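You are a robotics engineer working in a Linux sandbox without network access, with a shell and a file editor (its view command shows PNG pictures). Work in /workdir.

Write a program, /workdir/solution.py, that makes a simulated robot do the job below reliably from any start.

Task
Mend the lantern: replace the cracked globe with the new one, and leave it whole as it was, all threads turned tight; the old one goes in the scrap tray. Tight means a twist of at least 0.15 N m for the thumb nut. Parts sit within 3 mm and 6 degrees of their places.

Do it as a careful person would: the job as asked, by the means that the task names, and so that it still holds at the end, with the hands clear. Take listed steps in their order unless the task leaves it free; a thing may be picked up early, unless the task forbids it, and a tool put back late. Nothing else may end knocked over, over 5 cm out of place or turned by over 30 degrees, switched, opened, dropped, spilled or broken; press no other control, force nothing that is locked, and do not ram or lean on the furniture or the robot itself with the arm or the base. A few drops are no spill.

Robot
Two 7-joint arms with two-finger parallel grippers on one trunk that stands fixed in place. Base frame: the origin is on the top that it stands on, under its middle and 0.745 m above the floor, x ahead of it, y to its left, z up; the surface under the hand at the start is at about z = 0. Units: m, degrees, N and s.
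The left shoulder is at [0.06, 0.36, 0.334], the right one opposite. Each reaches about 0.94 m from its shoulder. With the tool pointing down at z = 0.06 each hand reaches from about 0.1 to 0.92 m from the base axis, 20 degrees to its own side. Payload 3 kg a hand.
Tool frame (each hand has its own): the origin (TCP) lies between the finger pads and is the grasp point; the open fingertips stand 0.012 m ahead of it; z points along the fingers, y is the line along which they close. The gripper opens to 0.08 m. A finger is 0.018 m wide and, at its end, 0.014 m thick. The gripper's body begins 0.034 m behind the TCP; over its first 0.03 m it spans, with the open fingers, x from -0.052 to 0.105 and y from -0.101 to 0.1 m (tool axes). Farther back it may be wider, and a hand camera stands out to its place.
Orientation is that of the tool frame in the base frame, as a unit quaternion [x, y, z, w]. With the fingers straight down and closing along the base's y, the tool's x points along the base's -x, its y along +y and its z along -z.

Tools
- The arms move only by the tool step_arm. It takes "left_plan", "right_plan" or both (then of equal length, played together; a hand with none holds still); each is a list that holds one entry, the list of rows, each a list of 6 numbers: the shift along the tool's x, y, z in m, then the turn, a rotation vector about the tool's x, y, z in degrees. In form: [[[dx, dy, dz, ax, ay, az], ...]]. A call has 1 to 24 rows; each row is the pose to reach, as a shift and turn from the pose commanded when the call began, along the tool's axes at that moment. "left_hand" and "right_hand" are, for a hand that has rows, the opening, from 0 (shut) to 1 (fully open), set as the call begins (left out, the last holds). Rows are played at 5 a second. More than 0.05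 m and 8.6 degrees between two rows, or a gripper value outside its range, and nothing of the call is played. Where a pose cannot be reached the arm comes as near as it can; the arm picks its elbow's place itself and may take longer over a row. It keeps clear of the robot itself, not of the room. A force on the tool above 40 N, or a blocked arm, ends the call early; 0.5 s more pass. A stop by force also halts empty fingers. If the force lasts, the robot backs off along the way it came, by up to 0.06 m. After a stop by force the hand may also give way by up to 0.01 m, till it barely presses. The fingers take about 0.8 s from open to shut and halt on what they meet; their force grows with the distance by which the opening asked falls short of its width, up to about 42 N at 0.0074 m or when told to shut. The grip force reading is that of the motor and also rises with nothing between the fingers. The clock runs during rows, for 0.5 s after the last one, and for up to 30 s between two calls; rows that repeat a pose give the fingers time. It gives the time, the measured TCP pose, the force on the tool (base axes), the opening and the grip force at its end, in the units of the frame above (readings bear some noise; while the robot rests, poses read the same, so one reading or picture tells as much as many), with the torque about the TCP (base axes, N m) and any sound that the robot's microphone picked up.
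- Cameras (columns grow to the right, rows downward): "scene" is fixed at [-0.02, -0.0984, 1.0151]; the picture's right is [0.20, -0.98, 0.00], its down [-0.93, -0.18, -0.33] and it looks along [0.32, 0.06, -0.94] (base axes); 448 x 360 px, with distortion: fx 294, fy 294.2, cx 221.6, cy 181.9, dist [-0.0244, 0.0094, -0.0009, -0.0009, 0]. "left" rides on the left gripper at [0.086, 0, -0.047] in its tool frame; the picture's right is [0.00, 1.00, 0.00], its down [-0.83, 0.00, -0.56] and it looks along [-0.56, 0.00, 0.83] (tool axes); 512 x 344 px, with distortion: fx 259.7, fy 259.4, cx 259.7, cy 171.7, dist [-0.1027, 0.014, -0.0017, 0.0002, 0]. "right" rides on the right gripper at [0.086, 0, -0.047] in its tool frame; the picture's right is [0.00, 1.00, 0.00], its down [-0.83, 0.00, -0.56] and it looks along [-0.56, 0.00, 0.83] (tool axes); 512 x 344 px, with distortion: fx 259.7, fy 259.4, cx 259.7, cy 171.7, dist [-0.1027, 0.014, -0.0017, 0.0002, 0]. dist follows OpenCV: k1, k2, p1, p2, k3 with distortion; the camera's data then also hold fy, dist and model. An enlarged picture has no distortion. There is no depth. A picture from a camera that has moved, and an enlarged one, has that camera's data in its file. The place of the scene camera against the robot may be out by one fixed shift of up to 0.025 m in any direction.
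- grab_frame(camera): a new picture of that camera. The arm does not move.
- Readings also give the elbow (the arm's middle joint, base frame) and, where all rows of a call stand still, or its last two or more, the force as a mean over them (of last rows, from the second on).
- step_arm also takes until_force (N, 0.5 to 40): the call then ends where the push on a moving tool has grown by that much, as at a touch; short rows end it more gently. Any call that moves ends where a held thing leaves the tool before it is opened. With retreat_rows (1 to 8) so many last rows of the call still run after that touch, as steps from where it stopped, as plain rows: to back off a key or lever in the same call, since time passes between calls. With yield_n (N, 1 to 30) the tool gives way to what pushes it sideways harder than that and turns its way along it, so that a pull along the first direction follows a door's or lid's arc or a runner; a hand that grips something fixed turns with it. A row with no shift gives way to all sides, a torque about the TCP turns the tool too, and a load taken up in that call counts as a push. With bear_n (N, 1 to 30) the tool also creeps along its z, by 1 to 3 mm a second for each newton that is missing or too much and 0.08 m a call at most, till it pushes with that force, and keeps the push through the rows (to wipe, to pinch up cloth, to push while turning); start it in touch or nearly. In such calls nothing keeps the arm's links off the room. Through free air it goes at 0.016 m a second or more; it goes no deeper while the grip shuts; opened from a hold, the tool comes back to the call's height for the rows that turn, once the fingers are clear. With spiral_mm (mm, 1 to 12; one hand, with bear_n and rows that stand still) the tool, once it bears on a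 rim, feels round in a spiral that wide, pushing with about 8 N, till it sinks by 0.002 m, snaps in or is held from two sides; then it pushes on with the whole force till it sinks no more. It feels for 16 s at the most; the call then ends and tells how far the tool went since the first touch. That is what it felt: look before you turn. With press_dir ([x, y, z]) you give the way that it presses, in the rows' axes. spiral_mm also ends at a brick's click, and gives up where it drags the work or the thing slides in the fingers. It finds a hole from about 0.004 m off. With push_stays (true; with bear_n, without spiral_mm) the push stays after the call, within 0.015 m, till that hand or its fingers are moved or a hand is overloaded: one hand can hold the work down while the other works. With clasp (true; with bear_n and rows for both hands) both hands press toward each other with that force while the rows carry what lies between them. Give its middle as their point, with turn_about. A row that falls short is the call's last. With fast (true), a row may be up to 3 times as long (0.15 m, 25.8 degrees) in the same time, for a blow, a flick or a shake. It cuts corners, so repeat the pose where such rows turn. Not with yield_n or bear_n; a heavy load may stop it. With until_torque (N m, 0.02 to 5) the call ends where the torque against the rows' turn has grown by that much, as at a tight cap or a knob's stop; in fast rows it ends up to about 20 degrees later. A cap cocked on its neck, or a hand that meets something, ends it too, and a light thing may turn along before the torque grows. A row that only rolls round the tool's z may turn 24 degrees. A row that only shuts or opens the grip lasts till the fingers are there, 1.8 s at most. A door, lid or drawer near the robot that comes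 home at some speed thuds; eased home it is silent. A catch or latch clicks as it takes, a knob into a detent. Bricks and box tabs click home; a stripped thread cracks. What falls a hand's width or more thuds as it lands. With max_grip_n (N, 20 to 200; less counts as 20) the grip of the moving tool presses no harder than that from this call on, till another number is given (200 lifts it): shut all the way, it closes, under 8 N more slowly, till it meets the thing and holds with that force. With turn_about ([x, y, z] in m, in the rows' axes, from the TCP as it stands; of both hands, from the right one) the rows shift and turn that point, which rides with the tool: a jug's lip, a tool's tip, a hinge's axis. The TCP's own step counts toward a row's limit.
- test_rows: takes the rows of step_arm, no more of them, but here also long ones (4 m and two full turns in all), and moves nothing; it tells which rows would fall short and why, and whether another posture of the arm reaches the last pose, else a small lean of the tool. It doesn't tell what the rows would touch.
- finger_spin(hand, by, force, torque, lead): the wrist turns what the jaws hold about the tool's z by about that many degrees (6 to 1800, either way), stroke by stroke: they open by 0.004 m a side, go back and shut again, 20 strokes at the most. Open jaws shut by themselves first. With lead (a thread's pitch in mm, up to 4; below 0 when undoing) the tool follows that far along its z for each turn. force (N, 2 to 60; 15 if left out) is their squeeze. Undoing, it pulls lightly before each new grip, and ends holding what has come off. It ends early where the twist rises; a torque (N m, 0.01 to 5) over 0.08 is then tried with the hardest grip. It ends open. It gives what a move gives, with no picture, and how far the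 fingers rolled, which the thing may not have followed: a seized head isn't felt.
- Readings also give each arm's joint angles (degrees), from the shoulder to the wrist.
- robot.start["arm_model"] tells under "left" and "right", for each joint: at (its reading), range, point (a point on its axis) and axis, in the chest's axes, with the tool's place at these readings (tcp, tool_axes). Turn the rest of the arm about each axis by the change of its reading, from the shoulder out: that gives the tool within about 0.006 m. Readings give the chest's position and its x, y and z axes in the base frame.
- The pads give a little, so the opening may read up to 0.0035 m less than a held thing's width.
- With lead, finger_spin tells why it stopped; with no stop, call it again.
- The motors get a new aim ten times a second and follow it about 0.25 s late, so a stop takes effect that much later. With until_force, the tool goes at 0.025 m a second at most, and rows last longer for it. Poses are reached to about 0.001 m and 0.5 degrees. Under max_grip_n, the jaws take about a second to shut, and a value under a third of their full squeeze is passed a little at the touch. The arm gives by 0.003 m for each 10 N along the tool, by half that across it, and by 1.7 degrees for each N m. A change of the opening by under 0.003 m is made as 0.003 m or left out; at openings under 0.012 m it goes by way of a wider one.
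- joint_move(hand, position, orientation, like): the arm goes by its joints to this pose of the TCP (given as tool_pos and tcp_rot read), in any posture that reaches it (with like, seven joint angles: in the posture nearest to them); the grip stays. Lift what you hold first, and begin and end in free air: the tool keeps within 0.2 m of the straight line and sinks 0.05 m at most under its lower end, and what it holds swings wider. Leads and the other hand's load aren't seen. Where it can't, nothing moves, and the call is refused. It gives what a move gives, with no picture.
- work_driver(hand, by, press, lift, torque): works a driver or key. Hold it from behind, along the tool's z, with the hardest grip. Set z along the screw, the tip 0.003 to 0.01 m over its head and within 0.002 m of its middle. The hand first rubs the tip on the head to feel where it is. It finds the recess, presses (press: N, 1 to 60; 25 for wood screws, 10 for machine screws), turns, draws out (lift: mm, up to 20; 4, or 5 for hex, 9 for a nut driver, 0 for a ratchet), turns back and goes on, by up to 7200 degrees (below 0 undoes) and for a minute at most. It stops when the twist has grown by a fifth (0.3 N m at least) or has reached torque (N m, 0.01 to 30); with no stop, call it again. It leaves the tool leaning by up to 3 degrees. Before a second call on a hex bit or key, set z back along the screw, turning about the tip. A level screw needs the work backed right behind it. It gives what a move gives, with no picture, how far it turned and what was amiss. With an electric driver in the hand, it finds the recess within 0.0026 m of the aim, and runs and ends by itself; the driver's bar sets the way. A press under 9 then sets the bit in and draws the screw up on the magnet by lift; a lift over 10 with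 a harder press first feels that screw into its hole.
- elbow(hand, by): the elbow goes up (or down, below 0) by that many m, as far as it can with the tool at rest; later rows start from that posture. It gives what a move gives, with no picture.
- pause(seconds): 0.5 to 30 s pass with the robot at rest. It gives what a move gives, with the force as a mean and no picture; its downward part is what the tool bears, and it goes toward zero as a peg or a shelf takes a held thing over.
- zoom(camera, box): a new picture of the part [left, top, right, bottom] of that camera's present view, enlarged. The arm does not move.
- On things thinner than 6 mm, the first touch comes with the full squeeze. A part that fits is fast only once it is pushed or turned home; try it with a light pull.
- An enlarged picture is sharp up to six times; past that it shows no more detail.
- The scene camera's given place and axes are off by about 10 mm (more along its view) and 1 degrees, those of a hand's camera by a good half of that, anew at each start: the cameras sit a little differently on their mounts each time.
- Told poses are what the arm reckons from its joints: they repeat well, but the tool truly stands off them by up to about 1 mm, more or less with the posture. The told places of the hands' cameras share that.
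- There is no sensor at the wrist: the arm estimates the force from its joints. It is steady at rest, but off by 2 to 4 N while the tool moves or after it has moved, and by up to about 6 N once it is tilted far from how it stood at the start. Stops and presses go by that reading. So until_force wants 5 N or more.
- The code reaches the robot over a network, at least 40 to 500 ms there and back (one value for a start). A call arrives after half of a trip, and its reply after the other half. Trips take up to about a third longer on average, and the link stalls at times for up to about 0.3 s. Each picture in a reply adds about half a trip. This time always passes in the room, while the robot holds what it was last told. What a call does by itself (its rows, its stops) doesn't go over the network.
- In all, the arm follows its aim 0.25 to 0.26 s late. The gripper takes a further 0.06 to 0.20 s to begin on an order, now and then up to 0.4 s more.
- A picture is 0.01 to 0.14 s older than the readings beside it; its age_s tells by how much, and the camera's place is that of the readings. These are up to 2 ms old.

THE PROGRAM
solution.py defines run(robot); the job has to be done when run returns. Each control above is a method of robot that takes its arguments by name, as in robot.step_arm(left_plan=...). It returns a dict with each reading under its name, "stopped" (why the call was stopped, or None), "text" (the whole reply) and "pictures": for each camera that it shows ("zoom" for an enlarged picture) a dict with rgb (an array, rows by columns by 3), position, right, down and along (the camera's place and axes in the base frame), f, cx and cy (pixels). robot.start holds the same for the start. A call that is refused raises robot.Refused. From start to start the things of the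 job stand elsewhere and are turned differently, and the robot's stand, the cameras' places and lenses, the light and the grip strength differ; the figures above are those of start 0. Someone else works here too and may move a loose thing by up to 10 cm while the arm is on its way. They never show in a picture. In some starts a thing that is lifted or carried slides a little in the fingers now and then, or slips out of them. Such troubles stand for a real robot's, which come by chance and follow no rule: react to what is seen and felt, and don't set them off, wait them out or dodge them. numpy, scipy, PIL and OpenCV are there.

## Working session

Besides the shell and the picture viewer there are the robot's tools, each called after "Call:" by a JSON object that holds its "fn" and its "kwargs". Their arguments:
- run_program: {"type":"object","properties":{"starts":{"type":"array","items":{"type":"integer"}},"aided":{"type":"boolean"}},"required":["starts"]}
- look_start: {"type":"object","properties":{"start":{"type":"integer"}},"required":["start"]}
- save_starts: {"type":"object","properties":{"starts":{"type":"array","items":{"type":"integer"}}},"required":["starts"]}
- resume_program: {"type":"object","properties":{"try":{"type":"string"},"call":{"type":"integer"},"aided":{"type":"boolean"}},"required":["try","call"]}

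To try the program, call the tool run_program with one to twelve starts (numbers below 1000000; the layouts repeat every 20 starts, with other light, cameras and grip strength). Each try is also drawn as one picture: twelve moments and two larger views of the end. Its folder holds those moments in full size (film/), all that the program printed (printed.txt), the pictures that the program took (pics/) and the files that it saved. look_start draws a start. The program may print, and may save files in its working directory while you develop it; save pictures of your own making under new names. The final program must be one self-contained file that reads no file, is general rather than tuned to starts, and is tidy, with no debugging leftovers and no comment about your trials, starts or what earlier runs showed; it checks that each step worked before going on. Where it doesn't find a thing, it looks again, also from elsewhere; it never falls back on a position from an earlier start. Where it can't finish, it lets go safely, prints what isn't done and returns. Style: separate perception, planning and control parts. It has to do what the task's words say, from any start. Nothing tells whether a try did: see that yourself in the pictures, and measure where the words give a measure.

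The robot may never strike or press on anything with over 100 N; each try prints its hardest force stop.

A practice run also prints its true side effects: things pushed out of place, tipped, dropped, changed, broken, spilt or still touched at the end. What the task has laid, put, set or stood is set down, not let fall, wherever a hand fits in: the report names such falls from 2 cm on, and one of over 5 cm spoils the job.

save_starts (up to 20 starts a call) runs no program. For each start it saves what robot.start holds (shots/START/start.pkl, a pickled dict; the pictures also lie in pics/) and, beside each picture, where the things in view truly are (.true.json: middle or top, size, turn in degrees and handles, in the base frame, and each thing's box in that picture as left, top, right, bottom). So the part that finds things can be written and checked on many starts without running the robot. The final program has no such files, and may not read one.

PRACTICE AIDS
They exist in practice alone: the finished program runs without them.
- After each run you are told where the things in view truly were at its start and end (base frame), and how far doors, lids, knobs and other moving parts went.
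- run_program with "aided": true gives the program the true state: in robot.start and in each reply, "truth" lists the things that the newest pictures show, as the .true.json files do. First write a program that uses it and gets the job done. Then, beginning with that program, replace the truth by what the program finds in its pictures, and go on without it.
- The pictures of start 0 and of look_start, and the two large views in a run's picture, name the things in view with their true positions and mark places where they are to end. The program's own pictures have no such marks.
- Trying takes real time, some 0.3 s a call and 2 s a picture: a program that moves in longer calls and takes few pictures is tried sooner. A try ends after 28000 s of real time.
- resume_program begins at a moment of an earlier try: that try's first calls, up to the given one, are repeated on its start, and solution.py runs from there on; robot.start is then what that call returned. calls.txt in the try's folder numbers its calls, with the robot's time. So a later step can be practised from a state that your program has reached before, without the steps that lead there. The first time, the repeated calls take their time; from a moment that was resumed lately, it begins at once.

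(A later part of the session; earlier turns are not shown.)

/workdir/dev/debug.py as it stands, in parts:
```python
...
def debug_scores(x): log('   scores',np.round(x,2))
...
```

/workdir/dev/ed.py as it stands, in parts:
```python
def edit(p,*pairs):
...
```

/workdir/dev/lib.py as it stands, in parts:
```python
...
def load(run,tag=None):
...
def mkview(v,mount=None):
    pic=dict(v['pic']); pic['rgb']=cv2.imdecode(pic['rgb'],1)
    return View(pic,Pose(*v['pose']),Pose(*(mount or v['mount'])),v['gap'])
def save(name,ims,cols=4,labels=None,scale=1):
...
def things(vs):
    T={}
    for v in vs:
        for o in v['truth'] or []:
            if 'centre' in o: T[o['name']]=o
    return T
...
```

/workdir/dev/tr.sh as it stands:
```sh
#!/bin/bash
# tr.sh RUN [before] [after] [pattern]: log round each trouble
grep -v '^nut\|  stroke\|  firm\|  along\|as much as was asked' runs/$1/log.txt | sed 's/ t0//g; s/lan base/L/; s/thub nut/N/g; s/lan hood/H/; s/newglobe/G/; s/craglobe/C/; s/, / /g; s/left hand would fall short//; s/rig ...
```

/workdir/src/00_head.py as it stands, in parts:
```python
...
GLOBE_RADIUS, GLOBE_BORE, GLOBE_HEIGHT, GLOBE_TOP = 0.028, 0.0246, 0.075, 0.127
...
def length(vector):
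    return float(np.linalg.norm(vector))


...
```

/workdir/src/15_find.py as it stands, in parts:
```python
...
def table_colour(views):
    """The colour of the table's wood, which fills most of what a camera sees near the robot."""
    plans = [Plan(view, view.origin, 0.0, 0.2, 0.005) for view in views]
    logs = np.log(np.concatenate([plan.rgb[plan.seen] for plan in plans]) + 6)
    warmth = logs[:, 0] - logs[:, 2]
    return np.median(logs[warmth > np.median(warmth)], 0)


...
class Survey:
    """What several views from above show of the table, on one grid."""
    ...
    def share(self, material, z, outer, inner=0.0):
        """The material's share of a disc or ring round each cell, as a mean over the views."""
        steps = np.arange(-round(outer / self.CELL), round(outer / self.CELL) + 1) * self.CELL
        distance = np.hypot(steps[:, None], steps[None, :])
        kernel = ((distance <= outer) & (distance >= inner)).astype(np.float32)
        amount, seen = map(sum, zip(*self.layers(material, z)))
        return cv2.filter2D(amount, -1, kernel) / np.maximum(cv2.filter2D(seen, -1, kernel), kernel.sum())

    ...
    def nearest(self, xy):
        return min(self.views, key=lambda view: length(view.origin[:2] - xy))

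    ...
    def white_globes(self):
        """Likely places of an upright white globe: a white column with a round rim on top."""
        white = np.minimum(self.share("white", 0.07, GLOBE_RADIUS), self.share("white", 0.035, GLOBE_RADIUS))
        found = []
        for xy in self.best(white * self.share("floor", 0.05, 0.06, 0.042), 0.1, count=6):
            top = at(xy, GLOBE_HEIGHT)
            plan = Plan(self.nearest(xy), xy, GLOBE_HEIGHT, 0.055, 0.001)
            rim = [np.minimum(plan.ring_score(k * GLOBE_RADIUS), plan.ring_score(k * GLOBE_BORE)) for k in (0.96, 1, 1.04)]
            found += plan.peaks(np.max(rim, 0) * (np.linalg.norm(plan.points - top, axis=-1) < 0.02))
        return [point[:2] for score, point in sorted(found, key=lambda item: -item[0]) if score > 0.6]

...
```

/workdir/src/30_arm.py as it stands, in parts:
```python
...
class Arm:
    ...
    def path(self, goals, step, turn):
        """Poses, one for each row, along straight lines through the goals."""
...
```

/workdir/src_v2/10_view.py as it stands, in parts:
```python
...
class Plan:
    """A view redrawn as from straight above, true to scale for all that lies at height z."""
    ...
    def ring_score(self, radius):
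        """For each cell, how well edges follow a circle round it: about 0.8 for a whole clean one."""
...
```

Call:
{"fn": "run_program", "kwargs": {"starts": [129,130,131,113,114,115,116,119,120], "aided": true}}

```text
start 129: the program ran to its end; ended at 1275 s after 935 calls; force stops 0; side effects: none; picture: runs/027_start129/film.png
truly, at the start (base frame, m): lantern base middle [0.373, -0.001, 0.071], turned -92.0 degrees; new globe middle [0.255, 0.252, 0.042], turned -175.0 degrees; lantern hood middle [0.373, -0.001, 0.143], turned -92.0 degrees; thumb nut middle [0.375, 0.047, 0.139], turned -92.0 degrees; thumb nut middle [0.371, -0.049, 0.139], turned -92.0 degrees; cracked globe middle [0.373, -0.001, 0.09], turned -92.0 degrees; scrap tray top [0.301, -0.254, 0.004], turned -95.0 degrees; leaflet middle [0.575, 0.03, 0.133], turned -90.0 degrees; parts tray middle [0.296, 0.298, 0.008], turned -83.0 degrees; scrap tray middle [0.301, -0.254, 0.015], turned -95.0 degrees
truly, at the end (base frame, m): lantern base middle [0.373, -0.001, 0.071], turned -108.0 degrees; new globe middle [0.374, -0.001, 0.09], turned 137.0 degrees; lantern hood middle [0.374, 0.0, 0.143], turned -108.0 degrees; thumb nut middle [0.388, 0.044, 0.139], turned 157.0 degrees; thumb nut middle [0.358, -0.047, 0.139], turned 79.0 degrees; cracked globe middle [0.297, -0.256, 0.042], turned -120.0 degrees; scrap tray top [0.301, -0.254, 0.004], turned -95.0 degrees; leaflet middle [0.575, 0.03, 0.133], turned -90.0 degrees
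A nut is tight, at about 0.31 N m.
A nut is tight, at about 0.26 N m.
The lantern is mended.

start 130: the program ran to its end; ended at 1407 s after 910 calls; force stops 0; side effects: none; picture: runs/027_start130/film.png
truly, at the start (base frame, m): lantern base middle [0.224, -0.097, 0.071], turned -108.0 degrees; new globe middle [0.33, 0.112, 0.042], turned 79.0 degrees; lantern hood middle [0.224, -0.097, 0.143], turned -108.0 degrees; thumb nut middle [0.239, -0.052, 0.139], turned -108.0 degrees; thumb nut middle [0.208, -0.143, 0.139], turned -108.0 degrees; cracked globe middle [0.224, -0.097, 0.09], turned -108.0 degrees; scrap tray top [0.273, -0.294, 0.004], turned -103.0 degrees; leaflet middle [0.571, -0.094, 0.133], turned -89.0 degrees; small tier middle [0.33, -0.57, 0.013], turned -93.0 degrees; scrap tray middle [0.273, -0.294, 0.015], turned -103.0 degrees; blue pyjama shorts middle [0.846, -0.101, 0.034], its own corners (two of the hem, then the upper outer ends) [[0.892, -0.111, 0.001], [0.883, 0.018, 0.001], [0.779, 0.017, 0.006], [0.753, -0.131, 0.002]], the middle of its top edge [0.826, -0.025, 0.001], 18% lying open
truly, at the end (base frame, m): lantern base middle [0.216, -0.104, 0.071], turned -109.0 degrees; new globe middle [0.216, -0.104, 0.09], turned 60.0 degrees; lantern hood middle [0.216, -0.104, 0.143], turned -109.0 degrees; thumb nut middle [0.231, -0.058, 0.139], turned 160.0 degrees; thumb nut middle [0.2, -0.149, 0.139], turned 66.0 degrees; cracked globe middle [0.295, -0.29, 0.042], turned -120.0 degrees; scrap tray top [0.273, -0.294, 0.004], turned -103.0 degrees; small tier middle [0.33, -0.57, 0.013], turned -93.0 degrees; parts tray middle [0.289, 0.175, 0.008], turned -76.0 degrees; leaflet middle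 [0.571, -0.094, 0.133], turned -89.0 degrees
A nut is tight, at about 0.29 N m.
A nut is tight, at about 0.23 N m.
The lantern is mended.

start 131: the program ran to its end; ended at 1248 s after 944 calls; force stops 0; side effects: none; picture: runs/027_start131/film.png
truly, at the start (base frame, m): lantern base middle [0.268, 0.085, 0.071], turned -127.0 degrees; new globe middle [0.34, 0.258, 0.042], turned 143.0 degrees; lantern hood middle [0.268, 0.085, 0.143], turned -127.0 degrees; thumb nut middle [0.297, 0.123, 0.139], turned -127.0 degrees; thumb nut middle [0.24, 0.046, 0.139], turned -127.0 degrees; cracked globe middle [0.268, 0.085, 0.09], turned -127.0 degrees; scrap tray top [0.25, -0.151, 0.004], turned -75.0 degrees; leaflet middle [0.575, 0.08, 0.133], turned -90.0 degrees; parts tray middle [0.322, 0.334, 0.008], turned -88.0 degrees
truly, at the end (base frame, m): lantern base middle [0.255, 0.085, 0.071], turned -133.0 degrees; new globe middle [0.255, 0.084, 0.09], turned 100.0 degrees; lantern hood middle [0.256, 0.084, 0.143], turned -132.0 degrees; thumb nut middle [0.287, 0.12, 0.139], turned 69.0 degrees; thumb nut middle [0.222, 0.049, 0.139], turned 44.0 degrees; cracked globe middle [0.261, -0.162, 0.042], turned -120.0 degrees; scrap tray top [0.25, -0.151, 0.004], turned -75.0 degrees; leaflet middle [0.575, 0.08, 0.133], turned -90.0 degrees
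Trouble: the cracked globe slipped out of the fingers
Trouble: the hood slipped out of the fingers
A nut is tight, at about 0.38 N m.
A nut is tight, at about 0.33 N m.
The lantern is mended.

start 113: the program ran to its end; ended at 1292 s after 919 calls; force stops 0; side effects: none; picture: runs/027_start113/film.png
truly, at the start (base frame, m): lantern base middle [0.292, -0.058, 0.071], turned -49.0 degrees; new globe middle [0.278, 0.1, 0.042], turned -7.0 degrees; lantern hood middle [0.292, -0.058, 0.143], turned -49.0 degrees; thumb nut middle [0.26, -0.022, 0.139], turned -49.0 degrees; thumb nut middle [0.323, -0.094, 0.139], turned -49.0 degrees; cracked globe middle [0.292, -0.058, 0.09], turned -49.0 degrees; scrap tray top [0.29, -0.342, 0.004], turned -61.0 degrees; leaflet middle [0.543, -0.058, 0.133], turned -90.0 degrees; scrap tray middle [0.29, -0.342, 0.015], turned -61.0 degrees
truly, at the end (base frame, m): lantern base middle [0.291, -0.059, 0.071], turned -54.0 degrees; new globe middle [0.292, -0.058, 0.09], turned 29.0 degrees; lantern hood middle [0.292, -0.058, 0.143], turned -54.0 degrees; thumb nut middle [0.263, -0.02, 0.139], turned -75.0 degrees; thumb nut middle [0.32, -0.098, 0.139], turned 107.0 degrees; cracked globe middle [0.309, -0.334, 0.042], turned -120.0 degrees; scrap tray top [0.29, -0.342, 0.004], turned -61.0 degrees; leaflet middle [0.543, -0.058, 0.133], turned -90.0 degrees
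Trouble: the thumb nut is not where it just was
A nut is tight, at about 0.41 N m.
A nut is tight, at about 0.33 N m.
The lantern is mended.

start 114: the program ran to its end; ended at 1315 s after 986 calls; force stops 0; side effects: none; picture: runs/027_start114/film.png
truly, at the start (base frame, m): lantern base middle [0.36, -0.098, 0.071], turned -121.0 degrees; new globe middle [0.254, 0.124, 0.042], turned -169.0 degrees; lantern hood middle [0.36, -0.098, 0.143], turned -121.0 degrees; thumb nut middle [0.385, -0.057, 0.139], turned -121.0 degrees; thumb nut middle [0.335, -0.139, 0.139], turned -121.0 degrees; cracked globe middle [0.36, -0.098, 0.09], turned -121.0 degrees; scrap tray top [0.279, -0.3, 0.004], turned -75.0 degrees; leaflet middle [0.567, -0.044, 0.133], turned -90.0 degrees; scrap tray middle [0.279, -0.3, 0.015], turned -75.0 degrees; small tier middle [0.33, -0.57, 0.013], turned -93.0 degrees; blue pyjama shorts middle [0.846, -0.101, 0.034], its own corners (two of the hem, then the upper outer ends) [[0.892, -0.111, 0.001], [0.883, 0.018, 0.001], [0.779, 0.017, 0.006], [0.753, -0.131, 0.002]], the middle of its top edge [0.826, -0.025, 0.001], 18% lying open; parts tray middle [0.263, 0.157, 0.008], turned -101.0 degrees
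truly, at the end (base frame, m): lantern base middle [0.358, -0.099, 0.071], turned -121.0 degrees; new globe middle [0.358, -0.099, 0.09], turned 131.0 degrees; lantern hood middle [0.358, -0.099, 0.143], turned -121.0 degrees; thumb nut middle [0.383, -0.058, 0.139], turned -60.0 degrees; thumb nut middle [0.334, -0.14, 0.139], turned 135.0 degrees; cracked globe middle [0.273, -0.302, 0.042], turned -120.0 degrees; scrap tray top [0.279, -0.3, 0.004], turned -75.0 degrees; leaflet middle [0.567, -0.044, 0.133], turned -90.0 degrees
A nut is tight, at about 0.21 N m.
A nut is tight, at about 0.39 N m.
The lantern is mended.

start 115: the program ran to its end; ended at 1639 s after 899 calls; force stops 0; side effects: none; picture: runs/027_start115/film.png
truly, at the start (base frame, m): lantern base middle [0.334, -0.014, 0.071], turned -111.0 degrees; new globe middle [0.257, 0.24, 0.042], turned 121.0 degrees; lantern hood middle [0.334, -0.014, 0.143], turned -111.0 degrees; thumb nut middle [0.352, 0.03, 0.139], turned -111.0 degrees; thumb nut middle [0.317, -0.059, 0.139], turned -111.0 degrees; cracked globe middle [0.334, -0.014, 0.09], turned -111.0 degrees; scrap tray top [0.351, -0.296, 0.004], turned -101.0 degrees; leaflet middle [0.575, -0.02, 0.133], turned -90.0 degrees; scrap tray middle [0.351, -0.296, 0.015], turned -101.0 degrees
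truly, at the end (base frame, m): lantern base middle [0.325, -0.016, 0.071], turned -121.0 degrees; new globe middle [0.326, -0.016, 0.09], turned 59.0 degrees; lantern hood middle [0.326, -0.016, 0.143], turned -121.0 degrees; thumb nut middle [0.35, 0.025, 0.139], turned 91.0 degrees; thumb nut middle [0.301, -0.057, 0.139], turned 55.0 degrees; cracked globe middle [0.358, -0.298, 0.042], turned -121.0 degrees; scrap tray top [0.351, -0.296, 0.004], turned -101.0 degrees; leaflet middle [0.575, -0.02, 0.133], turned -90.0 degrees; parts tray middle [0.308, 0.239, 0.008], turned -99.0 degrees; small tier middle [0.33, -0.52, 0.013], turned -93.0 degrees
A nut is tight, at about 0.40 N m.
A nut is tight, at about 0.31 N m.
The lantern is mended.

start 116: the program ran to its end; ended at 1666 s after 937 calls; force stops 0; side effects: none; picture: runs/027_start116/film.png
truly, at the start (base frame, m): lantern base middle [0.254, -0.038, 0.071], turned -133.0 degrees; new globe middle [0.272, 0.168, 0.042], turned 31.0 degrees; lantern hood middle [0.254, -0.038, 0.143], turned -133.0 degrees; thumb nut middle [0.287, -0.003, 0.139], turned -133.0 degrees; thumb nut middle [0.221, -0.073, 0.139], turned -133.0 degrees; cracked globe middle [0.254, -0.038, 0.09], turned -133.0 degrees; scrap tray top [0.293, -0.287, 0.004], turned -105.0 degrees; leaflet middle [0.549, -0.103, 0.133], turned -85.0 degrees; scrap tray middle [0.293, -0.287, 0.015], turned -105.0 degrees; blue pyjama shorts middle [0.796, -0.051, 0.034], its own corners (two of the hem, then the upper outer ends) [[0.842, -0.061, 0.001], [0.833, 0.068, 0.001], [0.729, 0.067, 0.006], [0.703, -0.081, 0.002]], the middle of its top edge [0.776, 0.025, 0.001], 18% lying open; folded red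 shorts middle [0.796, 0.307, 0.024], turned 91.0 degrees
truly, at the end (base frame, m): lantern base middle [0.256, -0.042, 0.071], turned -150.0 degrees; new globe middle [0.255, -0.042, 0.09], turned -60.0 degrees; lantern hood middle [0.256, -0.041, 0.143], turned -150.0 degrees; thumb nut middle [0.297, -0.018, 0.139], turned 54.0 degrees; thumb nut middle [0.214, -0.065, 0.139], turned 116.0 degrees; cracked globe middle [0.287, -0.287, 0.042], turned -121.0 degrees; scrap tray top [0.293, -0.287, 0.004], turned -105.0 degrees; parts tray middle [0.272, 0.203, 0.008], turned -92.0 degrees; leaflet middle [0.549, -0.103, 0.133], turned -85.0 degrees; small tier middle [0.28, -0.52, 0.013], turned -93.0 degrees
A nut is tight, at about 0.22 N m.
A nut is tight, at about 0.21 N m.
The lantern is mended.

start 119: the program ran to its end; ended at 1322 s after 947 calls; force stops 2, the hardest at 112 N; side effects: none; picture: runs/027_start119/film.png
truly, at the start (base frame, m): lantern base middle [0.235, -0.069, 0.071], turned -80.0 degrees; new globe middle [0.245, 0.117, 0.042], turned 27.0 degrees; lantern hood middle [0.235, -0.069, 0.143], turned -80.0 degrees; thumb nut middle [0.227, -0.022, 0.139], turned -80.0 degrees; thumb nut middle [0.243, -0.116, 0.139], turned -80.0 degrees; cracked globe middle [0.235, -0.069, 0.09], turned -80.0 degrees; scrap tray top [0.31, -0.263, 0.004], turned -103.0 degrees; small tier middle [0.33, -0.57, 0.013], turned -93.0 degrees; scrap tray middle [0.31, -0.263, 0.015], turned -103.0 degrees; leaflet middle [0.586, -0.136, 0.133], turned -86.0 degrees; folded red shorts middle [0.846, 0.257, 0.024], turned 91.0 degrees; folded grey shorts middle [0.853, 0.271, 0.008], turned 89.0 degrees
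truly, at the end (base frame, m): lantern base middle [0.239, -0.067, 0.071], turned -85.0 degrees; new globe middle [0.238, -0.068, 0.09], turned 1.0 degrees; lantern hood middle [0.238, -0.067, 0.143], turned -86.0 degrees; thumb nut middle [0.235, -0.019, 0.139], turned 89.0 degrees; thumb nut middle [0.243, -0.115, 0.139], turned 24.0 degrees; cracked globe middle [0.311, -0.266, 0.042], turned -120.0 degrees; scrap tray top [0.31, -0.263, 0.004], turned -103.0 degrees; small tier middle [0.33, -0.57, 0.013], turned -93.0 degrees; parts tray middle [0.273, 0.19, 0.008], turned -82.0 degrees
Trouble: something is in the way of the left hand
Trouble: the new globe was not found
A nut is tight, at about 0.40 N m.
A nut is tight, at about 0.33 N m.
The lantern is mended.

start 120: the program ran to its end; ended at 1426 s after 969 calls; force stops 0; side effects: none; picture: runs/027_start120/film.png
truly, at the start (base frame, m): lantern base middle [0.147, -0.097, 0.071], turned -145.0 degrees; new globe middle [0.246, 0.237, 0.042], turned 124.0 degrees; lantern hood middle [0.147, -0.097, 0.143], turned -145.0 degrees; thumb nut middle [0.187, -0.069, 0.139], turned -145.0 degrees; thumb nut middle [0.108, -0.124, 0.139], turned -145.0 degrees; cracked globe middle [0.147, -0.097, 0.09], turned -145.0 degrees; scrap tray top [0.305, -0.3, 0.004], turned -107.0 degrees; leaflet middle [0.579, -0.187, 0.133], turned -80.0 degrees; blue pyjama shorts middle [0.846, -0.101, 0.034], its own corners (two of the hem, then the upper outer ends) [[0.892, -0.111, 0.001], [0.883, 0.018, 0.001], [0.779, 0.017, 0.006], [0.753, -0.131, 0.002]], the middle of its top edge [0.826, -0.025, 0.001], 18% lying open; small tier middle [0.33, -0.57, 0.013], turned -93.0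 degrees; scrap tray middle [0.305, -0.3, 0.015], turned -107.0 degrees; folded red shorts middle [0.846, 0.257, 0.024], turned 91.0 degrees
truly, at the end (base frame, m): lantern base middle [0.151, -0.097, 0.071], turned -149.0 degrees; new globe middle [0.152, -0.097, 0.09], turned -55.0 degrees; lantern hood middle [0.151, -0.097, 0.143], turned -149.0 degrees; thumb nut middle [0.192, -0.072, 0.139], turned 44.0 degrees; thumb nut middle [0.11, -0.121, 0.139], turned -7.0 degrees; cracked globe middle [0.308, -0.297, 0.042], turned -120.0 degrees; scrap tray top [0.305, -0.3, 0.004], turned -107.0 degrees; small tier middle [0.33, -0.57, 0.013], turned -93.0 degrees; parts tray middle [0.316, 0.195, 0.008], turned -95.0 degrees
Trouble: the new globe is not where it just was
Trouble: the right arm was stopped: right hand out of reach, approached as far as the arm can
A nut is tight, at about 0.29 N m.
A nut is tight, at about 0.41 N m.
The lantern is mended.
```

```bash
cd /workdir
grep -n -B7 -A16 "passed its limit" runs/027_start119/log.txt | grep -v '^[0-9]*-nut\|  stroke' | sed 's/ t0//g; s/lan base/L/; s/thub nut/N/g; s/lan hood/H/; s/newglobe/G/; s/craglobe/C/; s/, / /g' | cut -c1-260
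```

```text
68-  #41 [210] lantern sup 0.91 [235.  -75.1   0.1] yaw -79.4 tilt 0.1 
69-  #42 [215] thumb nut sup 0.90 [ 243.9 -122.6  152.2] yaw -79.4 tilt 0.0 
70-pull thumb nut [ 0.1  0.2 -1.2] 0.0238
71-pull thumb nut [ 0.4  0.8 -2.2] 0.0238
72-  #43 [227] held thumb nut sup 1.00 [332.3 143.9 199.1] yaw -89.5 tilt 0.3 in hand [-0.1 -0.2  1.1] pitch 0.4 gap 0.0238
73-spot [0.334 0.144] -90.0 1.0
74:  ~[235.7] l [0.3355 0.1445 0.0441] yaw -90 err [ 1.3  0.5 18. ] F [-1.2 -0.8 -0.9] Tz 0.08 gap 0.0238 q7 -57.5 stopped in row 15 (left hand): the force on the tool passed its limit at 90 N (the readings are from after the 
75:  ~[236.8] l [0.3375 0.1434 0.0435] yaw -90 err [ 3.3 -0.6 17.4] F [0.5 -1.5 -0.3] Tz 0.24 gap 0.0238 q7 -60.0 stopped in row 2 (left hand): the force on the tool passed its limit at 112 N (the readings are from after the 
76-TROUBLE something is in the way of the left hand 236.8 
77-   truth L [0.235 -0.076 0.071] -80.0 | G [0.244 0.117 0.042] 26.0 | H [0.235 -0.076 0.143] -80.0 | N [0.226 -0.028 0.139] -79.0 | N [0.337 0.143 0.036] 39.0 t2 | C [0.235 -0.076 0.09] -80.0
78-  #44 [242] held thumb nut sup 1.00 [333.2 175.3 198.4] yaw -90.0 tilt 0.4 in hand [-0.  -0.3  1.1] pitch 0.4 gap 0.0238
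79-spot [0.334 0.176] -90.0 1.0
80-  ~[254.1] l [0.3347 0.1761 0.0187] yaw -90 err [ 0.6 -0.2  8.6] F [-1.1 0.6 1.2] Tz 0.08 gap 0.0238 q7 -57.8 stopped in row 13 (left hand): the force on the tool changed by as much as was asked; the commanded pose now l 
81-  #45 [254] held thumb nut sup 1.00 [334.4 176.4  17.8] yaw -90.0 tilt 0.4 in hand [ 0.3 -0.3  0.9] pitch 0.3 gap 0.0238
82-down thumb nut True 3.8 [-1.1  0.6  1.2]
83-  #46 [257] thumb nut sup 0.95 [334.5 176.1  18. ] yaw -90.0 tilt 0.0 
84-STEP 2 take off the second nut 258.6 real 358
85-   truth L [0.235 -0.076 0.071] -80.0 | G [0.244 0.117 0.042] 26.0 | H [0.235 -0.076 0.143] -80.0 | N [0.226 -0.028 0.139] -79.0 | N [0.334 0.176 0.011] 39.0 | C [0.235 -0.076 0.09] -80.0
86-  #47 [261] lantern sup 0.89 [235.2 -75.5  -0.1] yaw -79.4 tilt 0.0 
```

```bash
cd /workdir && head -12 runs/027_start119/log.txt | cut -c1-200; dev/tr.sh 027_start119 12 12 "was not found" | cut -c1-170; python3 - <<'E'
from dev.lib import *
vs=load('027_start119','survey'); print([v['n'] for v in vs])
save('my/a119.png',[mkview(v).rgb for v in vs[:6]],3)
E
```

```text
   scores [0.57 0.27]
  #5 [19] lantern? sup 0.86 [242.5 -69.3   8.3] yaw -81.0 tilt 0.2 
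calibrate 0.87 [ 0.0068 -0.0004  0.0099  0.1602  0.444  -0.3583] [ 0.2477 -0.0771  0.    ] -80.50982236430468 0.00022027433049799894
calibrate 0.82 [-0.008  -0.001   0.0094  0.2039  0.3757 -0.2975] [ 0.2353 -0.0688  0.    ] -80.60448508839838 0.00023621097856242317
calibrate 0.87 [-0.0083 -0.0012  0.0095  0.1855  0.5462 -0.5412] [ 0.2355 -0.0687 -0.    ] -80.30616563780879 0.00024768032084480934
   scores [0.64 0.58 0.56 0.53 0.46 0.46]
STEP 1 take off the first nut 29.3 real 25
   truth lan base [0.235, -0.069, 0.071] -80.0 t0 | newglobe [0.245, 0.117, 0.042] 27.0 t0 | lan hood [0.235, -0.069, 0.143] -80.0 t0 | thub nut [0.227, -0.022, 0.139] -80.0 t0 | thub nut [0.243, -0.1
  #9 [32] lantern sup 0.87 [235.8 -68.6  -0. ] yaw -80.2 tilt 0.1 
nut 0 0.85 [ 0.2435 -0.1159  0.1457] rise 0.0 0.0 tool [-0.6 -0.7  5.8] yaw -113 [ 0.4 -1.2 -2.1] 36.9
      stroke 66 off [-0.3 -0.1  6.2] shift [0.1 0.  0. ] moved [ 0.3 -0.5  0.4] [0.6 0.9 2.3] 0.0238
nut 0 0.82 [ 0.243  -0.1161  0.1461] rise 0.34 0.24 tool [-0.3 -0.   4.7] yaw -114 [ 0.5 -0.8 -1.2] 42.3
  #90 [528] lantern sup 0.87 [234.2 -68.    0.1] yaw -75.6 tilt 0.1 
  #91 [534] cracked globe sup 0.87 [234.5 -67.9 127.2] yaw -75.6 tilt 0.1 
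pull cracked globe [ 0.4 -0.2 -0.9] 0.056
pull cracked globe [-0.5 -0.7 -1.5] 0.056
  #92 [550] held cracked globe sup 0.89 [ 310.8 -264.7  237.8] yaw -119.8 tilt 0.2 in hand [  0.4  -0.3 -11.2] pitch -0.1 gap 0.056
spot [ 0.3106 -0.2656] -120.0 1.0
  #93 [563] held cracked globe sup 0.89 [ 310.9 -265.6   78.6] yaw -119.8 tilt 0.2 in hand [  0.5  -0.3 -11.2] pitch -0.1 gap 0.056
down cracked globe True -0.4 [ 0.7 -0.9  1.5]
  #94 [566] cracked globe sup 0.90 [ 310.8 -265.8   78.6] yaw -119.8 tilt 0.1 
STEP 5 put in the new globe 567.3 real 748
   truth L [0.234 -0.068 0.071] -75.0 | G [0.244 0.117 0.042] 26.0 | H [0.526 0.255 0.021] 30.0 | N [0.43 0.352 0.007] 131.0 | N [0.334 0.176 0.011] 39.0 | C [0.311 -0.26
   scores [0.67 0.67 0.66 0.57 0.5  0.49]
TROUBLE the new globe was not found 576.3 
   truth L [0.234 -0.068 0.071] -75.0 | G [0.244 0.117 0.042] 26.0 | H [0.526 0.255 0.021] 30.0 | N [0.43 0.352 0.007] 131.0 | N [0.334 0.176 0.011] 39.0 | C [0.311 -0.26
   scores [0.62 0.59 0.53 0.53 0.47 0.45]
  #102 [599] lantern? sup 0.89 [231.7 -73.3  -0.5] yaw -75.0 tilt 0.6 
calibrate 0.86 [-0.0062  0.0069  0.0033  0.2084  0.3316  0.3749] [ 0.2353 -0.067  -0.    ] -75.25859006289355 0.0003214556610411565
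calibrate 0.82 [-0.0049  0.0065  0.0029  0.1509 -0.0356  0.8932] [ 0.2347 -0.0672  0.    ] -75.93857533527273 0.00031784576914770107
calibrate 0.88 [-0.005   0.0066  0.0028  0.1889 -0.0298  0.8912] [ 0.2348 -0.0674  0.0001] -75.90017566628563 0.0003312807892878926
  #106 [613] new globe sup 0.87 [243.8 117.7  79. ] yaw 0.0 tilt 0.1 
  #107 [615] new globe sup 0.88 [243.9 117.7  79.1] yaw 0.0 tilt 0.1 
grip new globe [0.2439 0.1177] (np.float64(120.0) 0.0)
  #108 [621] new globe sup 0.93 [243.8 117.6  79. ] yaw 0.0 tilt 0.2 
pull new globe [-0.1 -1.1  0.5] 0.056
pull new globe [-1.9 -0.6  0.3] 0.056
[2, 3, 4, 95, 96, 97, 98, 99, 100, 101]
```

View /workdir/my/a119.png

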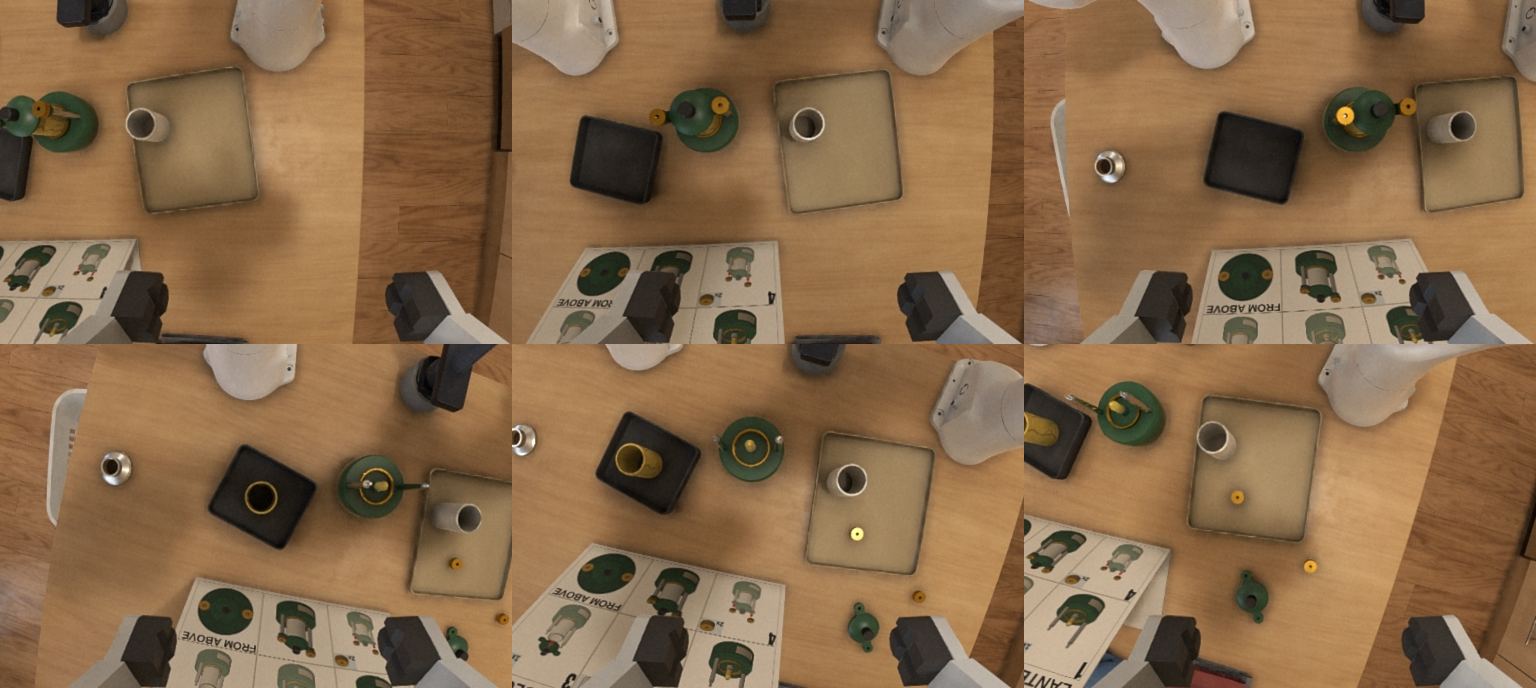

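```bash
cd /workdir && cat > dev/t22.py <<'E'
# new-globe finder on all saved surveys
from dev.lib import *
def surveys():
    for p in sorted(glob.glob('runs/013_*')+glob.glob('runs/02[2-9]_*')+glob.glob('runs/03*')):
        run=os.path.basename(p)
        try: vs=load(run)
        except Exception: continue
        sv=[v for v in vs if v['tag']=='survey' and abs(v['pose'][0][2]-0.45)<0.005]
        for k in range(0,len(sv)-2,3):
            T=things(sv[k:k+3])
            if 'new globe' in T and T['new globe']['centre'][2]<0.05: yield run,k,sv[k:k+3],np.array(T['new globe']['centre'][:2])
if __name__=='__main__':
  for run,k,vs,G in surveys():
    views=[mkview(v) for v in vs]; sv=Survey(views,table_colour(views)); SC.clear()
    found=sv.white_globes()
    white=np.minimum(sv.share("white",0.07,GLOBE_RADIUS),sv.share("white",0.035,GLOBE_RADIUS)); sc=white*sv.share("floor",0.05,0.06,0.042)
    near=np.linalg.norm(sv.grid-G,axis=-1)<0.02
    plan=Plan(sv.nearest(G),G,GLOBE_HEIGHT,0.055,0.001); rim=np.max([np.minimum(plan.ring_score(k*GLOBE_RADIUS),plan.ring_score(k*GLOBE_BORE)) for k in (0.96,1,1.04)],0)
    print(run[1:3],run[-3:],k,'sc %.2f w %.2f rim %.2f'%(sc[near].max(),white[near].max(),rim[35:76,35:76].max()),'last',SC[-1][-1],[round(length(f-G)*1000) for f in found])
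E
python3 -m dev.t22 | paste - - | cut -c1-150
```

```text
13 100 0 sc 0.60 w 0.69 rim 0.86 last 0.43 [11]	13 101 0 sc 0.50 w 0.58 rim 0.83 last 0.48 [9]
13 102 0 sc 0.68 w 0.72 rim 0.92 last 0.48 [6]	13 103 0 sc 0.56 w 0.60 rim 0.85 last 0.43 [8]
13 104 0 sc 0.59 w 0.71 rim 0.92 last 0.44 [5]	13 105 0 sc 0.51 w 0.59 rim 0.90 last 0.49 [9]
13 106 0 sc 0.62 w 0.69 rim 0.84 last 0.47 [3]	13 107 0 sc 0.64 w 0.70 rim 0.90 last 0.45 [8]
13 108 0 sc 0.70 w 0.76 rim 0.91 last 0.53 [3]	13 109 0 sc 0.63 w 0.68 rim 0.86 last 0.47 [5]
13 110 0 sc 0.54 w 0.57 rim 0.86 last 0.45 [4]	13 111 0 sc 0.53 w 0.57 rim 0.92 last 0.45 [6]
22 112 0 sc 0.54 w 0.57 rim 0.91 last 0.42 [11]	22 118 0 sc 0.63 w 0.70 rim 0.86 last 0.48 [3]
22 121 0 sc 0.49 w 0.57 rim 0.88 last 0.46 [4]	22 123 0 sc 0.55 w 0.58 rim 0.88 last 0.44 [4]
22 124 0 sc 0.60 w 0.67 rim 0.88 last 0.42 [8]	22 127 0 sc 0.65 w 0.69 rim 0.87 last 0.45 [5]
23 118 0 sc 0.63 w 0.70 rim 0.89 last 0.48 [3]	23 121 0 sc 0.48 w 0.56 rim 0.85 last 0.45 [4]
23 124 0 sc 0.62 w 0.68 rim 0.90 last 0.43 [8]	24 102 0 sc 0.65 w 0.70 rim 0.89 last 0.47 [7, 648]
24 105 0 sc 0.54 w 0.63 rim 0.92 last 0.49 [8]	24 106 0 sc 0.67 w 0.75 rim 0.86 last 0.46 [4]
24 108 0 sc 0.73 w 0.80 rim 0.91 last 0.52 [2]	24 117 0 sc 0.67 w 0.74 rim 0.88 last 0.46 [7]
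24 132 0 sc 0.50 w 0.58 rim 0.92 last 0.44 [4]	24 132 3 sc 0.61 w 0.71 rim 0.85 last 0.5 [1]
27 113 0 sc 0.53 w 0.54 rim 0.93 last 0.45 [4]	27 114 0 sc 0.53 w 0.59 rim 0.86 last 0.48 [7]
27 115 0 sc 0.72 w 0.78 rim 0.78 last 0.44 [9]	27 116 0 sc 0.61 w 0.66 rim 0.92 last 0.5 [6]
27 119 0 sc 0.45 w 0.53 rim 0.93 last 0.46 []	27 119 3 sc 0.47 w 0.51 rim 0.88 last 0.49 []
27 119 6 sc 0.47 w 0.50 rim 0.84 last 0.45 [1]	27 120 0 sc 0.66 w 0.75 rim 0.84 last 0.45 [1]
27 120 3 sc 0.51 w 0.60 rim 0.88 last 0.44 [5]	27 129 0 sc 0.63 w 0.73 rim 0.91 last 0.5 [7]
27 130 0 sc 0.55 w 0.58 rim 0.89 last 0.46 [6]	27 131 0 sc 0.60 w 0.64 rim 0.85 last 0.47 [13]
```

```bash
cd /workdir && python3 - <<'E'
from dev.ed import edit
edit('src/15_find.py',
('''0.06, 0.042), 0.1, count=6):''','''0.06, 0.042), 0.2, 0.035, 60):'''),
('''        return [point[:2] for score, point in sorted(found, key=lambda item: -item[0]) if score > 0.6]''',
 '''        debug_scores(sorted(score for score, _ in found)[::-1][:4] + [len(found)])  # DEBUG
        return [point[:2] for score, point in sorted(found, key=lambda item: -item[0]) if score > 0.6]'''))
edit('dev/t22.py',("'sc %.2f w %.2f rim %.2f'%(sc[near].max(),white[near].max(),rim[35:76,35:76].max()),'last',SC[-1][-1],","SC[-1].tolist(),"))
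E
time python3 -m dev.t22 | paste - - | cut -c1-150
```

```text
13 100 0 [0.86, 0.5, 0.26, 0.24, 19.0] [11]	13 101 0 [0.83, 0.56, 0.25, 0.24, 20.0] [9]
13 102 0 [0.92, 0.57, 0.22, 0.21, 19.0] [6]	13 103 0 [0.85, 0.51, 0.25, 0.24, 18.0] [8]
13 104 0 [0.92, 0.43, 0.24, 0.23, 22.0] [5]	13 105 0 [0.9, 0.54, 0.23, 0.23, 23.0] [9]
13 106 0 [0.84, 0.53, 0.27, 0.25, 20.0] [3]	13 107 0 [0.9, 0.55, 0.27, 0.23, 21.0] [8]
13 108 0 [0.91, 0.56, 0.24, 0.22, 18.0] [3]	13 109 0 [0.86, 0.56, 0.25, 0.24, 20.0] [5]
13 110 0 [0.86, 0.5, 0.25, 0.23, 18.0] [4]	13 111 0 [0.92, 0.56, 0.29, 0.23, 20.0] [6]
22 112 0 [0.91, 0.5, 0.24, 0.21, 21.0] [11]	22 118 0 [0.86, 0.55, 0.26, 0.24, 23.0] [3]
22 121 0 [0.88, 0.56, 0.24, 0.23, 24.0] [4]	22 123 0 [0.88, 0.52, 0.25, 0.24, 23.0] [4]
22 124 0 [0.88, 0.35, 0.24, 0.24, 21.0] [8]	22 127 0 [0.87, 0.56, 0.31, 0.25, 23.0] [5]
23 118 0 [0.89, 0.56, 0.24, 0.23, 23.0] [3]	23 121 0 [0.85, 0.56, 0.25, 0.23, 23.0] [4]
23 124 0 [0.9, 0.39, 0.25, 0.23, 22.0] [8]	24 102 0 [0.89, 0.61, 0.24, 0.21, 20.0] [7, 648]
24 105 0 [0.92, 0.6, 0.24, 0.24, 23.0] [8]	24 106 0 [0.86, 0.53, 0.26, 0.24, 21.0] [4]
24 108 0 [0.91, 0.58, 0.26, 0.24, 20.0] [2]	24 117 0 [0.88, 0.54, 0.24, 0.23, 21.0] [7]
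24 132 0 [0.92, 0.5, 0.22, 0.21, 20.0] [4]	24 132 3 [0.85, 0.53, 0.3, 0.21, 24.0] [1]
27 113 0 [0.93, 0.5, 0.23, 0.23, 20.0] [4]	27 114 0 [0.86, 0.5, 0.24, 0.24, 25.0] [7]
27 115 0 [0.78, 0.57, 0.3, 0.23, 17.0] [9]	27 116 0 [0.92, 0.5, 0.29, 0.23, 20.0] [6]
27 119 0 [0.93, 0.46, 0.24, 0.24, 22.0] [6]	27 119 3 [0.88, 0.54, 0.28, 0.24, 20.0] [1]
27 119 6 [0.84, 0.5, 0.26, 0.21, 16.0] [1]	27 120 0 [0.84, 0.51, 0.25, 0.21, 18.0] [1]
27 120 3 [0.75, 0.51, 0.26, 0.24, 20.0] [5]	27 129 0 [0.91, 0.54, 0.23, 0.23, 24.0] [7]
27 130 0 [0.89, 0.56, 0.23, 0.22, 18.0] [6]	27 131 0 [0.85, 0.57, 0.28, 0.24, 21.0] [13]
real	0m20.771s
user	0m20.620s
sys	0m0.279s
```

```bash
cd /workdir && cat dev/tw.py; for r in 114 116 130; do echo == $r; python3 dev/tw.py 027_start$r | cut -c1-200; done
```

```text
# tw.py RUN...: table of the tightening steps
import sys,re
W=lambda a:(a+180)%360-180
for run in sys.argv[1:]:
    print('==',run); L=open(f'runs/{run}/log.txt').read().split('\n'); sup=''; row=[]
    for i,l in enumerate(L):
        if l.startswith(('steps','TIGHTEN','TROUBLE')): print(l[:260])
        if ' hood sup' in l: sup=l.split('sup ')[1][:4]
        if l.startswith(('      firm','twist')) and 'truth' in L[i+1]:
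            t=re.findall(r'\] (\S+) t(\d+)',L[i+1]); b=float(t[0][0]); rel=[int(W(float(x[0])-b)) for x in t[1:]]
            w=l.split()
            if w[0]=='firm': row.append(f"{rel}t{t[0][1]} T{w[1]} y{w[3]} s{sup}")
            else: print('  ',' | '.join(row[-5:])); print('  ',L[[k for k in range(i) if L[k].startswith('release')][-1]],'|',l[:24],'lantern',b,rel,'n',len(row)); row=[]
== 114
== 027_start114
   [-91, 38]t0 T0.01 y0 s0.88 | [-91, 32]t0 T0.06 y0 s0.88 | [-91, 26]t0 T0.01 y0 s0.88 | [-91, 20]t0 T0.09 y0 s0.88 | [-91, 14]t0 T0.0 y0 s0.88
   release idle 0.02 | twist False 0.1325 0.000 lantern -116.0 [-91, 14] n 10
   [-91, -22]t0 T0.15 y0 s0.88 | [-91, -28]t0 T0.05 y0 s0.88 | [-91, -34]t0 T0.1 y0 s0.88 | [-91, -40]t0 T-0.09 y0 s0.88 | [-91, -46]t0 T-0.01 y0 s0.88
   release idle 0.02 | twist False 0.1325 0.000 lantern -116.0 [-91, -46] n 10
   [-91, -81]t0 T0.09 y0 s0.88 | [-91, -87]t0 T-0.03 y0 s0.88 | [-91, -93]t0 T0.23 y0 s0.88 | [-91, -97]t0 T0.17 y0 s0.88 | [-91, -101]t0 T0.16 y0 s0.88
   release idle 0.04 | twist False 0.2 0.000133 lantern -116.0 [-91, -101] n 10
   [-91, -104]t0 T0.11 y0 s0.88 | [-91, -104]t0 T0.22 y0 s0.88 | [-91, -104]t0 T0.14 y0 s0.88 | [-91, -104]t0 T0.28 y0 s0.88 | [-92, -105]t0 T0.03 y0 s0.88
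   release idle 0.08 | twist True 0.215 0.00010 lantern -120.0 [-92, -105] n 6
   [-128, -105]t0 T0.01 y0 s0.88 | [-134, -105]t0 T-0.13 y0 s0.88 | [-140, -105]t0 T-0.06 y0 s0.88 | [-146, -105]t0 T-0.06 y0 s0.88 | [-152, -105]t0 T-0.02 y0 s0.88
   release idle 0.06 | twist False 0.01125 0.00 lantern -120.0 [-152, -105] n 10
   [172, -104]t0 T-0.15 y0 s0.88 | [166, -104]t0 T0.0 y0 s0.88 | [160, -104]t0 T-0.12 y0 s0.88 | [154, -104]t0 T-0.08 y0 s0.88 | [148, -104]t0 T-0.16 y0 s0.88
   release idle 0.04 | twist False 0.0649999999 lantern -120.0 [148, -104] n 10
   [113, -104]t0 T-0.0 y0 s0.88 | [106, -104]t0 T-0.03 y0 s0.88 | [100, -104]t0 T-0.12 y0 s0.88 | [94, -104]t0 T0.04 y0 s0.88 | [89, -104]t0 T-0.12 y0 s0.88
   release idle 0.11 | twist False 0.0649999999 lantern -120.0 [89, -104] n 10
   [69, -104]t0 T0.11 y0 s0.88 | [69, -104]t0 T0.1 y0 s0.88 | [68, -104]t0 T0.27 y0 s0.88 | [65, -104]t0 T0.34 y0 s0.88 | [61, -104]t0 T0.45 y0 s0.88
   release idle -0.03 | twist False 0.3949999999 lantern -121.0 [61, -104] n 8
== 116
== 027_start116
   [-46, 31]t0 T0.08 y0 s0.85 | [-46, 25]t0 T0.03 y0 s0.85 | [-46, 19]t0 T0.07 y0 s0.85 | [-46, 13]t0 T0.07 y0 s0.85 | [-46, 7]t0 T0.03 y0 s0.85
   release idle 0.18 | twist False 0.0825000000 lantern -137.0 [-47, 7] n 10
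   [-47, -28]t0 T0.01 y0 s0.85 | [-47, -34]t0 T0.04 y0 s0.85 | [-47, -39]t0 T0.03 y0 s0.85 | [-47, -45]t0 T-0.02 y0 s0.85 | [-47, -51]t0 T0.05 y0 s0.85
   release idle 0.18 | twist False 0.1050000000 lantern -137.0 [-47, -51] n 10
   [-47, -81]t0 T0.09 y0 s0.85 | [-47, -85]t0 T0.14 y0 s0.85 | [-47, -90]t0 T0.22 y0 s0.85 | [-47, -93]t0 T0.22 y0 s0.85 | [-47, -94]t0 T0.09 y0 s0.85
   release idle 0.21 | twist False 0.2225 0.000 lantern -138.0 [-47, -94] n 10
   [-47, -94]t0 T0.19 y0 s0.85 | [-47, -94]t0 T0.13 y0 s0.85 | [-47, -94]t0 T-0.02 y0 s0.85 | [-47, -94]t0 T0.15 y0 s0.85 | [-47, -94]t0 T0.17 y0 s0.85
   release idle 0.13 | twist True 0.2225 -3.804 lantern -144.0 [-47, -94] n 5
   [-82, -94]t0 T0.02 y0 s0.85 | [-88, -94]t0 T0.12 y0 s0.85 | [-94, -94]t0 T0.08 y0 s0.85 | [-100, -94]t0 T0.15 y0 s0.85 | [-106, -94]t0 T0.14 y0 s0.85
   release idle 0.12 | twist False 0.14 0.00038 lantern -144.0 [-106, -94] n 10
   [-142, -94]t0 T0.1 y0 s0.85 | [-146, -94]t0 T0.18 y0 s0.85 | [-151, -94]t0 T0.23 y0 s0.85 | [-155, -93]t0 T0.19 y0 s0.85 | [-156, -94]t0 T0.14 y0 s0.85
   release idle 0.18 | twist True 0.21249999999 lantern -150.0 [-156, -94] n 10
== 130
== 027_start130
   [115, -141]t0 T0.21 y0 s0.86 | [115, -147]t0 T0.22 y0 s0.86 | [115, -153]t0 T0.18 y0 s0.86 | [115, -158]t0 T0.2 y0 s0.86 | [115, -164]t0 T0.17 y0 s0.86
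   release idle -0.33 | twist False 0.2125000000 lantern -95.0 [115, -164] n 10
   [115, -169]t0 T-0.0 y0 s0.86 | [115, -175]t0 T0.27 y0 s0.86 | [115, -180]t0 T0.29 y0 s0.86 | [115, 175]t0 T0.3 y0 s0.86 | [115, 175]t1 T0.18 y0 s0.86
   release idle -0.14 | twist True 0.2925 0.0003 lantern -101.0 [115, 175] n 5
   [78, 174]t0 T-0.01 y0 s0.86 | [72, 174]t0 T-0.12 y0 s0.86 | [67, 175]t0 T-0.08 y0 s0.86 | [61, 175]t0 T-0.08 y0 s0.86 | [55, 175]t0 T-0.11 y0 s0.86
   release idle -0.06 | twist False 0.0875 0.000 lantern -102.0 [55, 175] n 10
   [18, 175]t0 T0.07 y0 s0.86 | [11, 175]t0 T-0.03 y0 s0.86 | [5, 175]t0 T0.01 y0 s0.86 | [-1, 175]t0 T-0.12 y0 s0.86 | [-7, 175]t0 T0.02 y0 s0.86
   release idle -0.2 | twist False 0.0875 0.000 lantern -102.0 [-7, 175] n 10
   [-44, 175]t0 T-0.02 y0 s0.86 | [-50, 175]t0 T0.07 y0 s0.86 | [-56, 175]t0 T0.13 y0 s0.86 | [-62, 175]t0 T-0.02 y0 s0.86 | [-68, 175]t0 T0.08 y0 s0.86
   release idle -0.32 | twist False 0.0975 0.000 lantern -103.0 [-68, 175] n 10
   [-74, 175]t0 T0.07 y0 s0.86 | [-80, 175]t0 T0.2 y0 s0.86 | [-86, 175]t0 T0.17 y0 s0.86 | [-92, 175]t0 T0.28 y0 s0.86 | [-91, 175]t1 T0.0 y0 s0.86
   release idle -0.05 | twist True 0.225 0.00020 lantern -109.0 [-91, 175] n 5
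```

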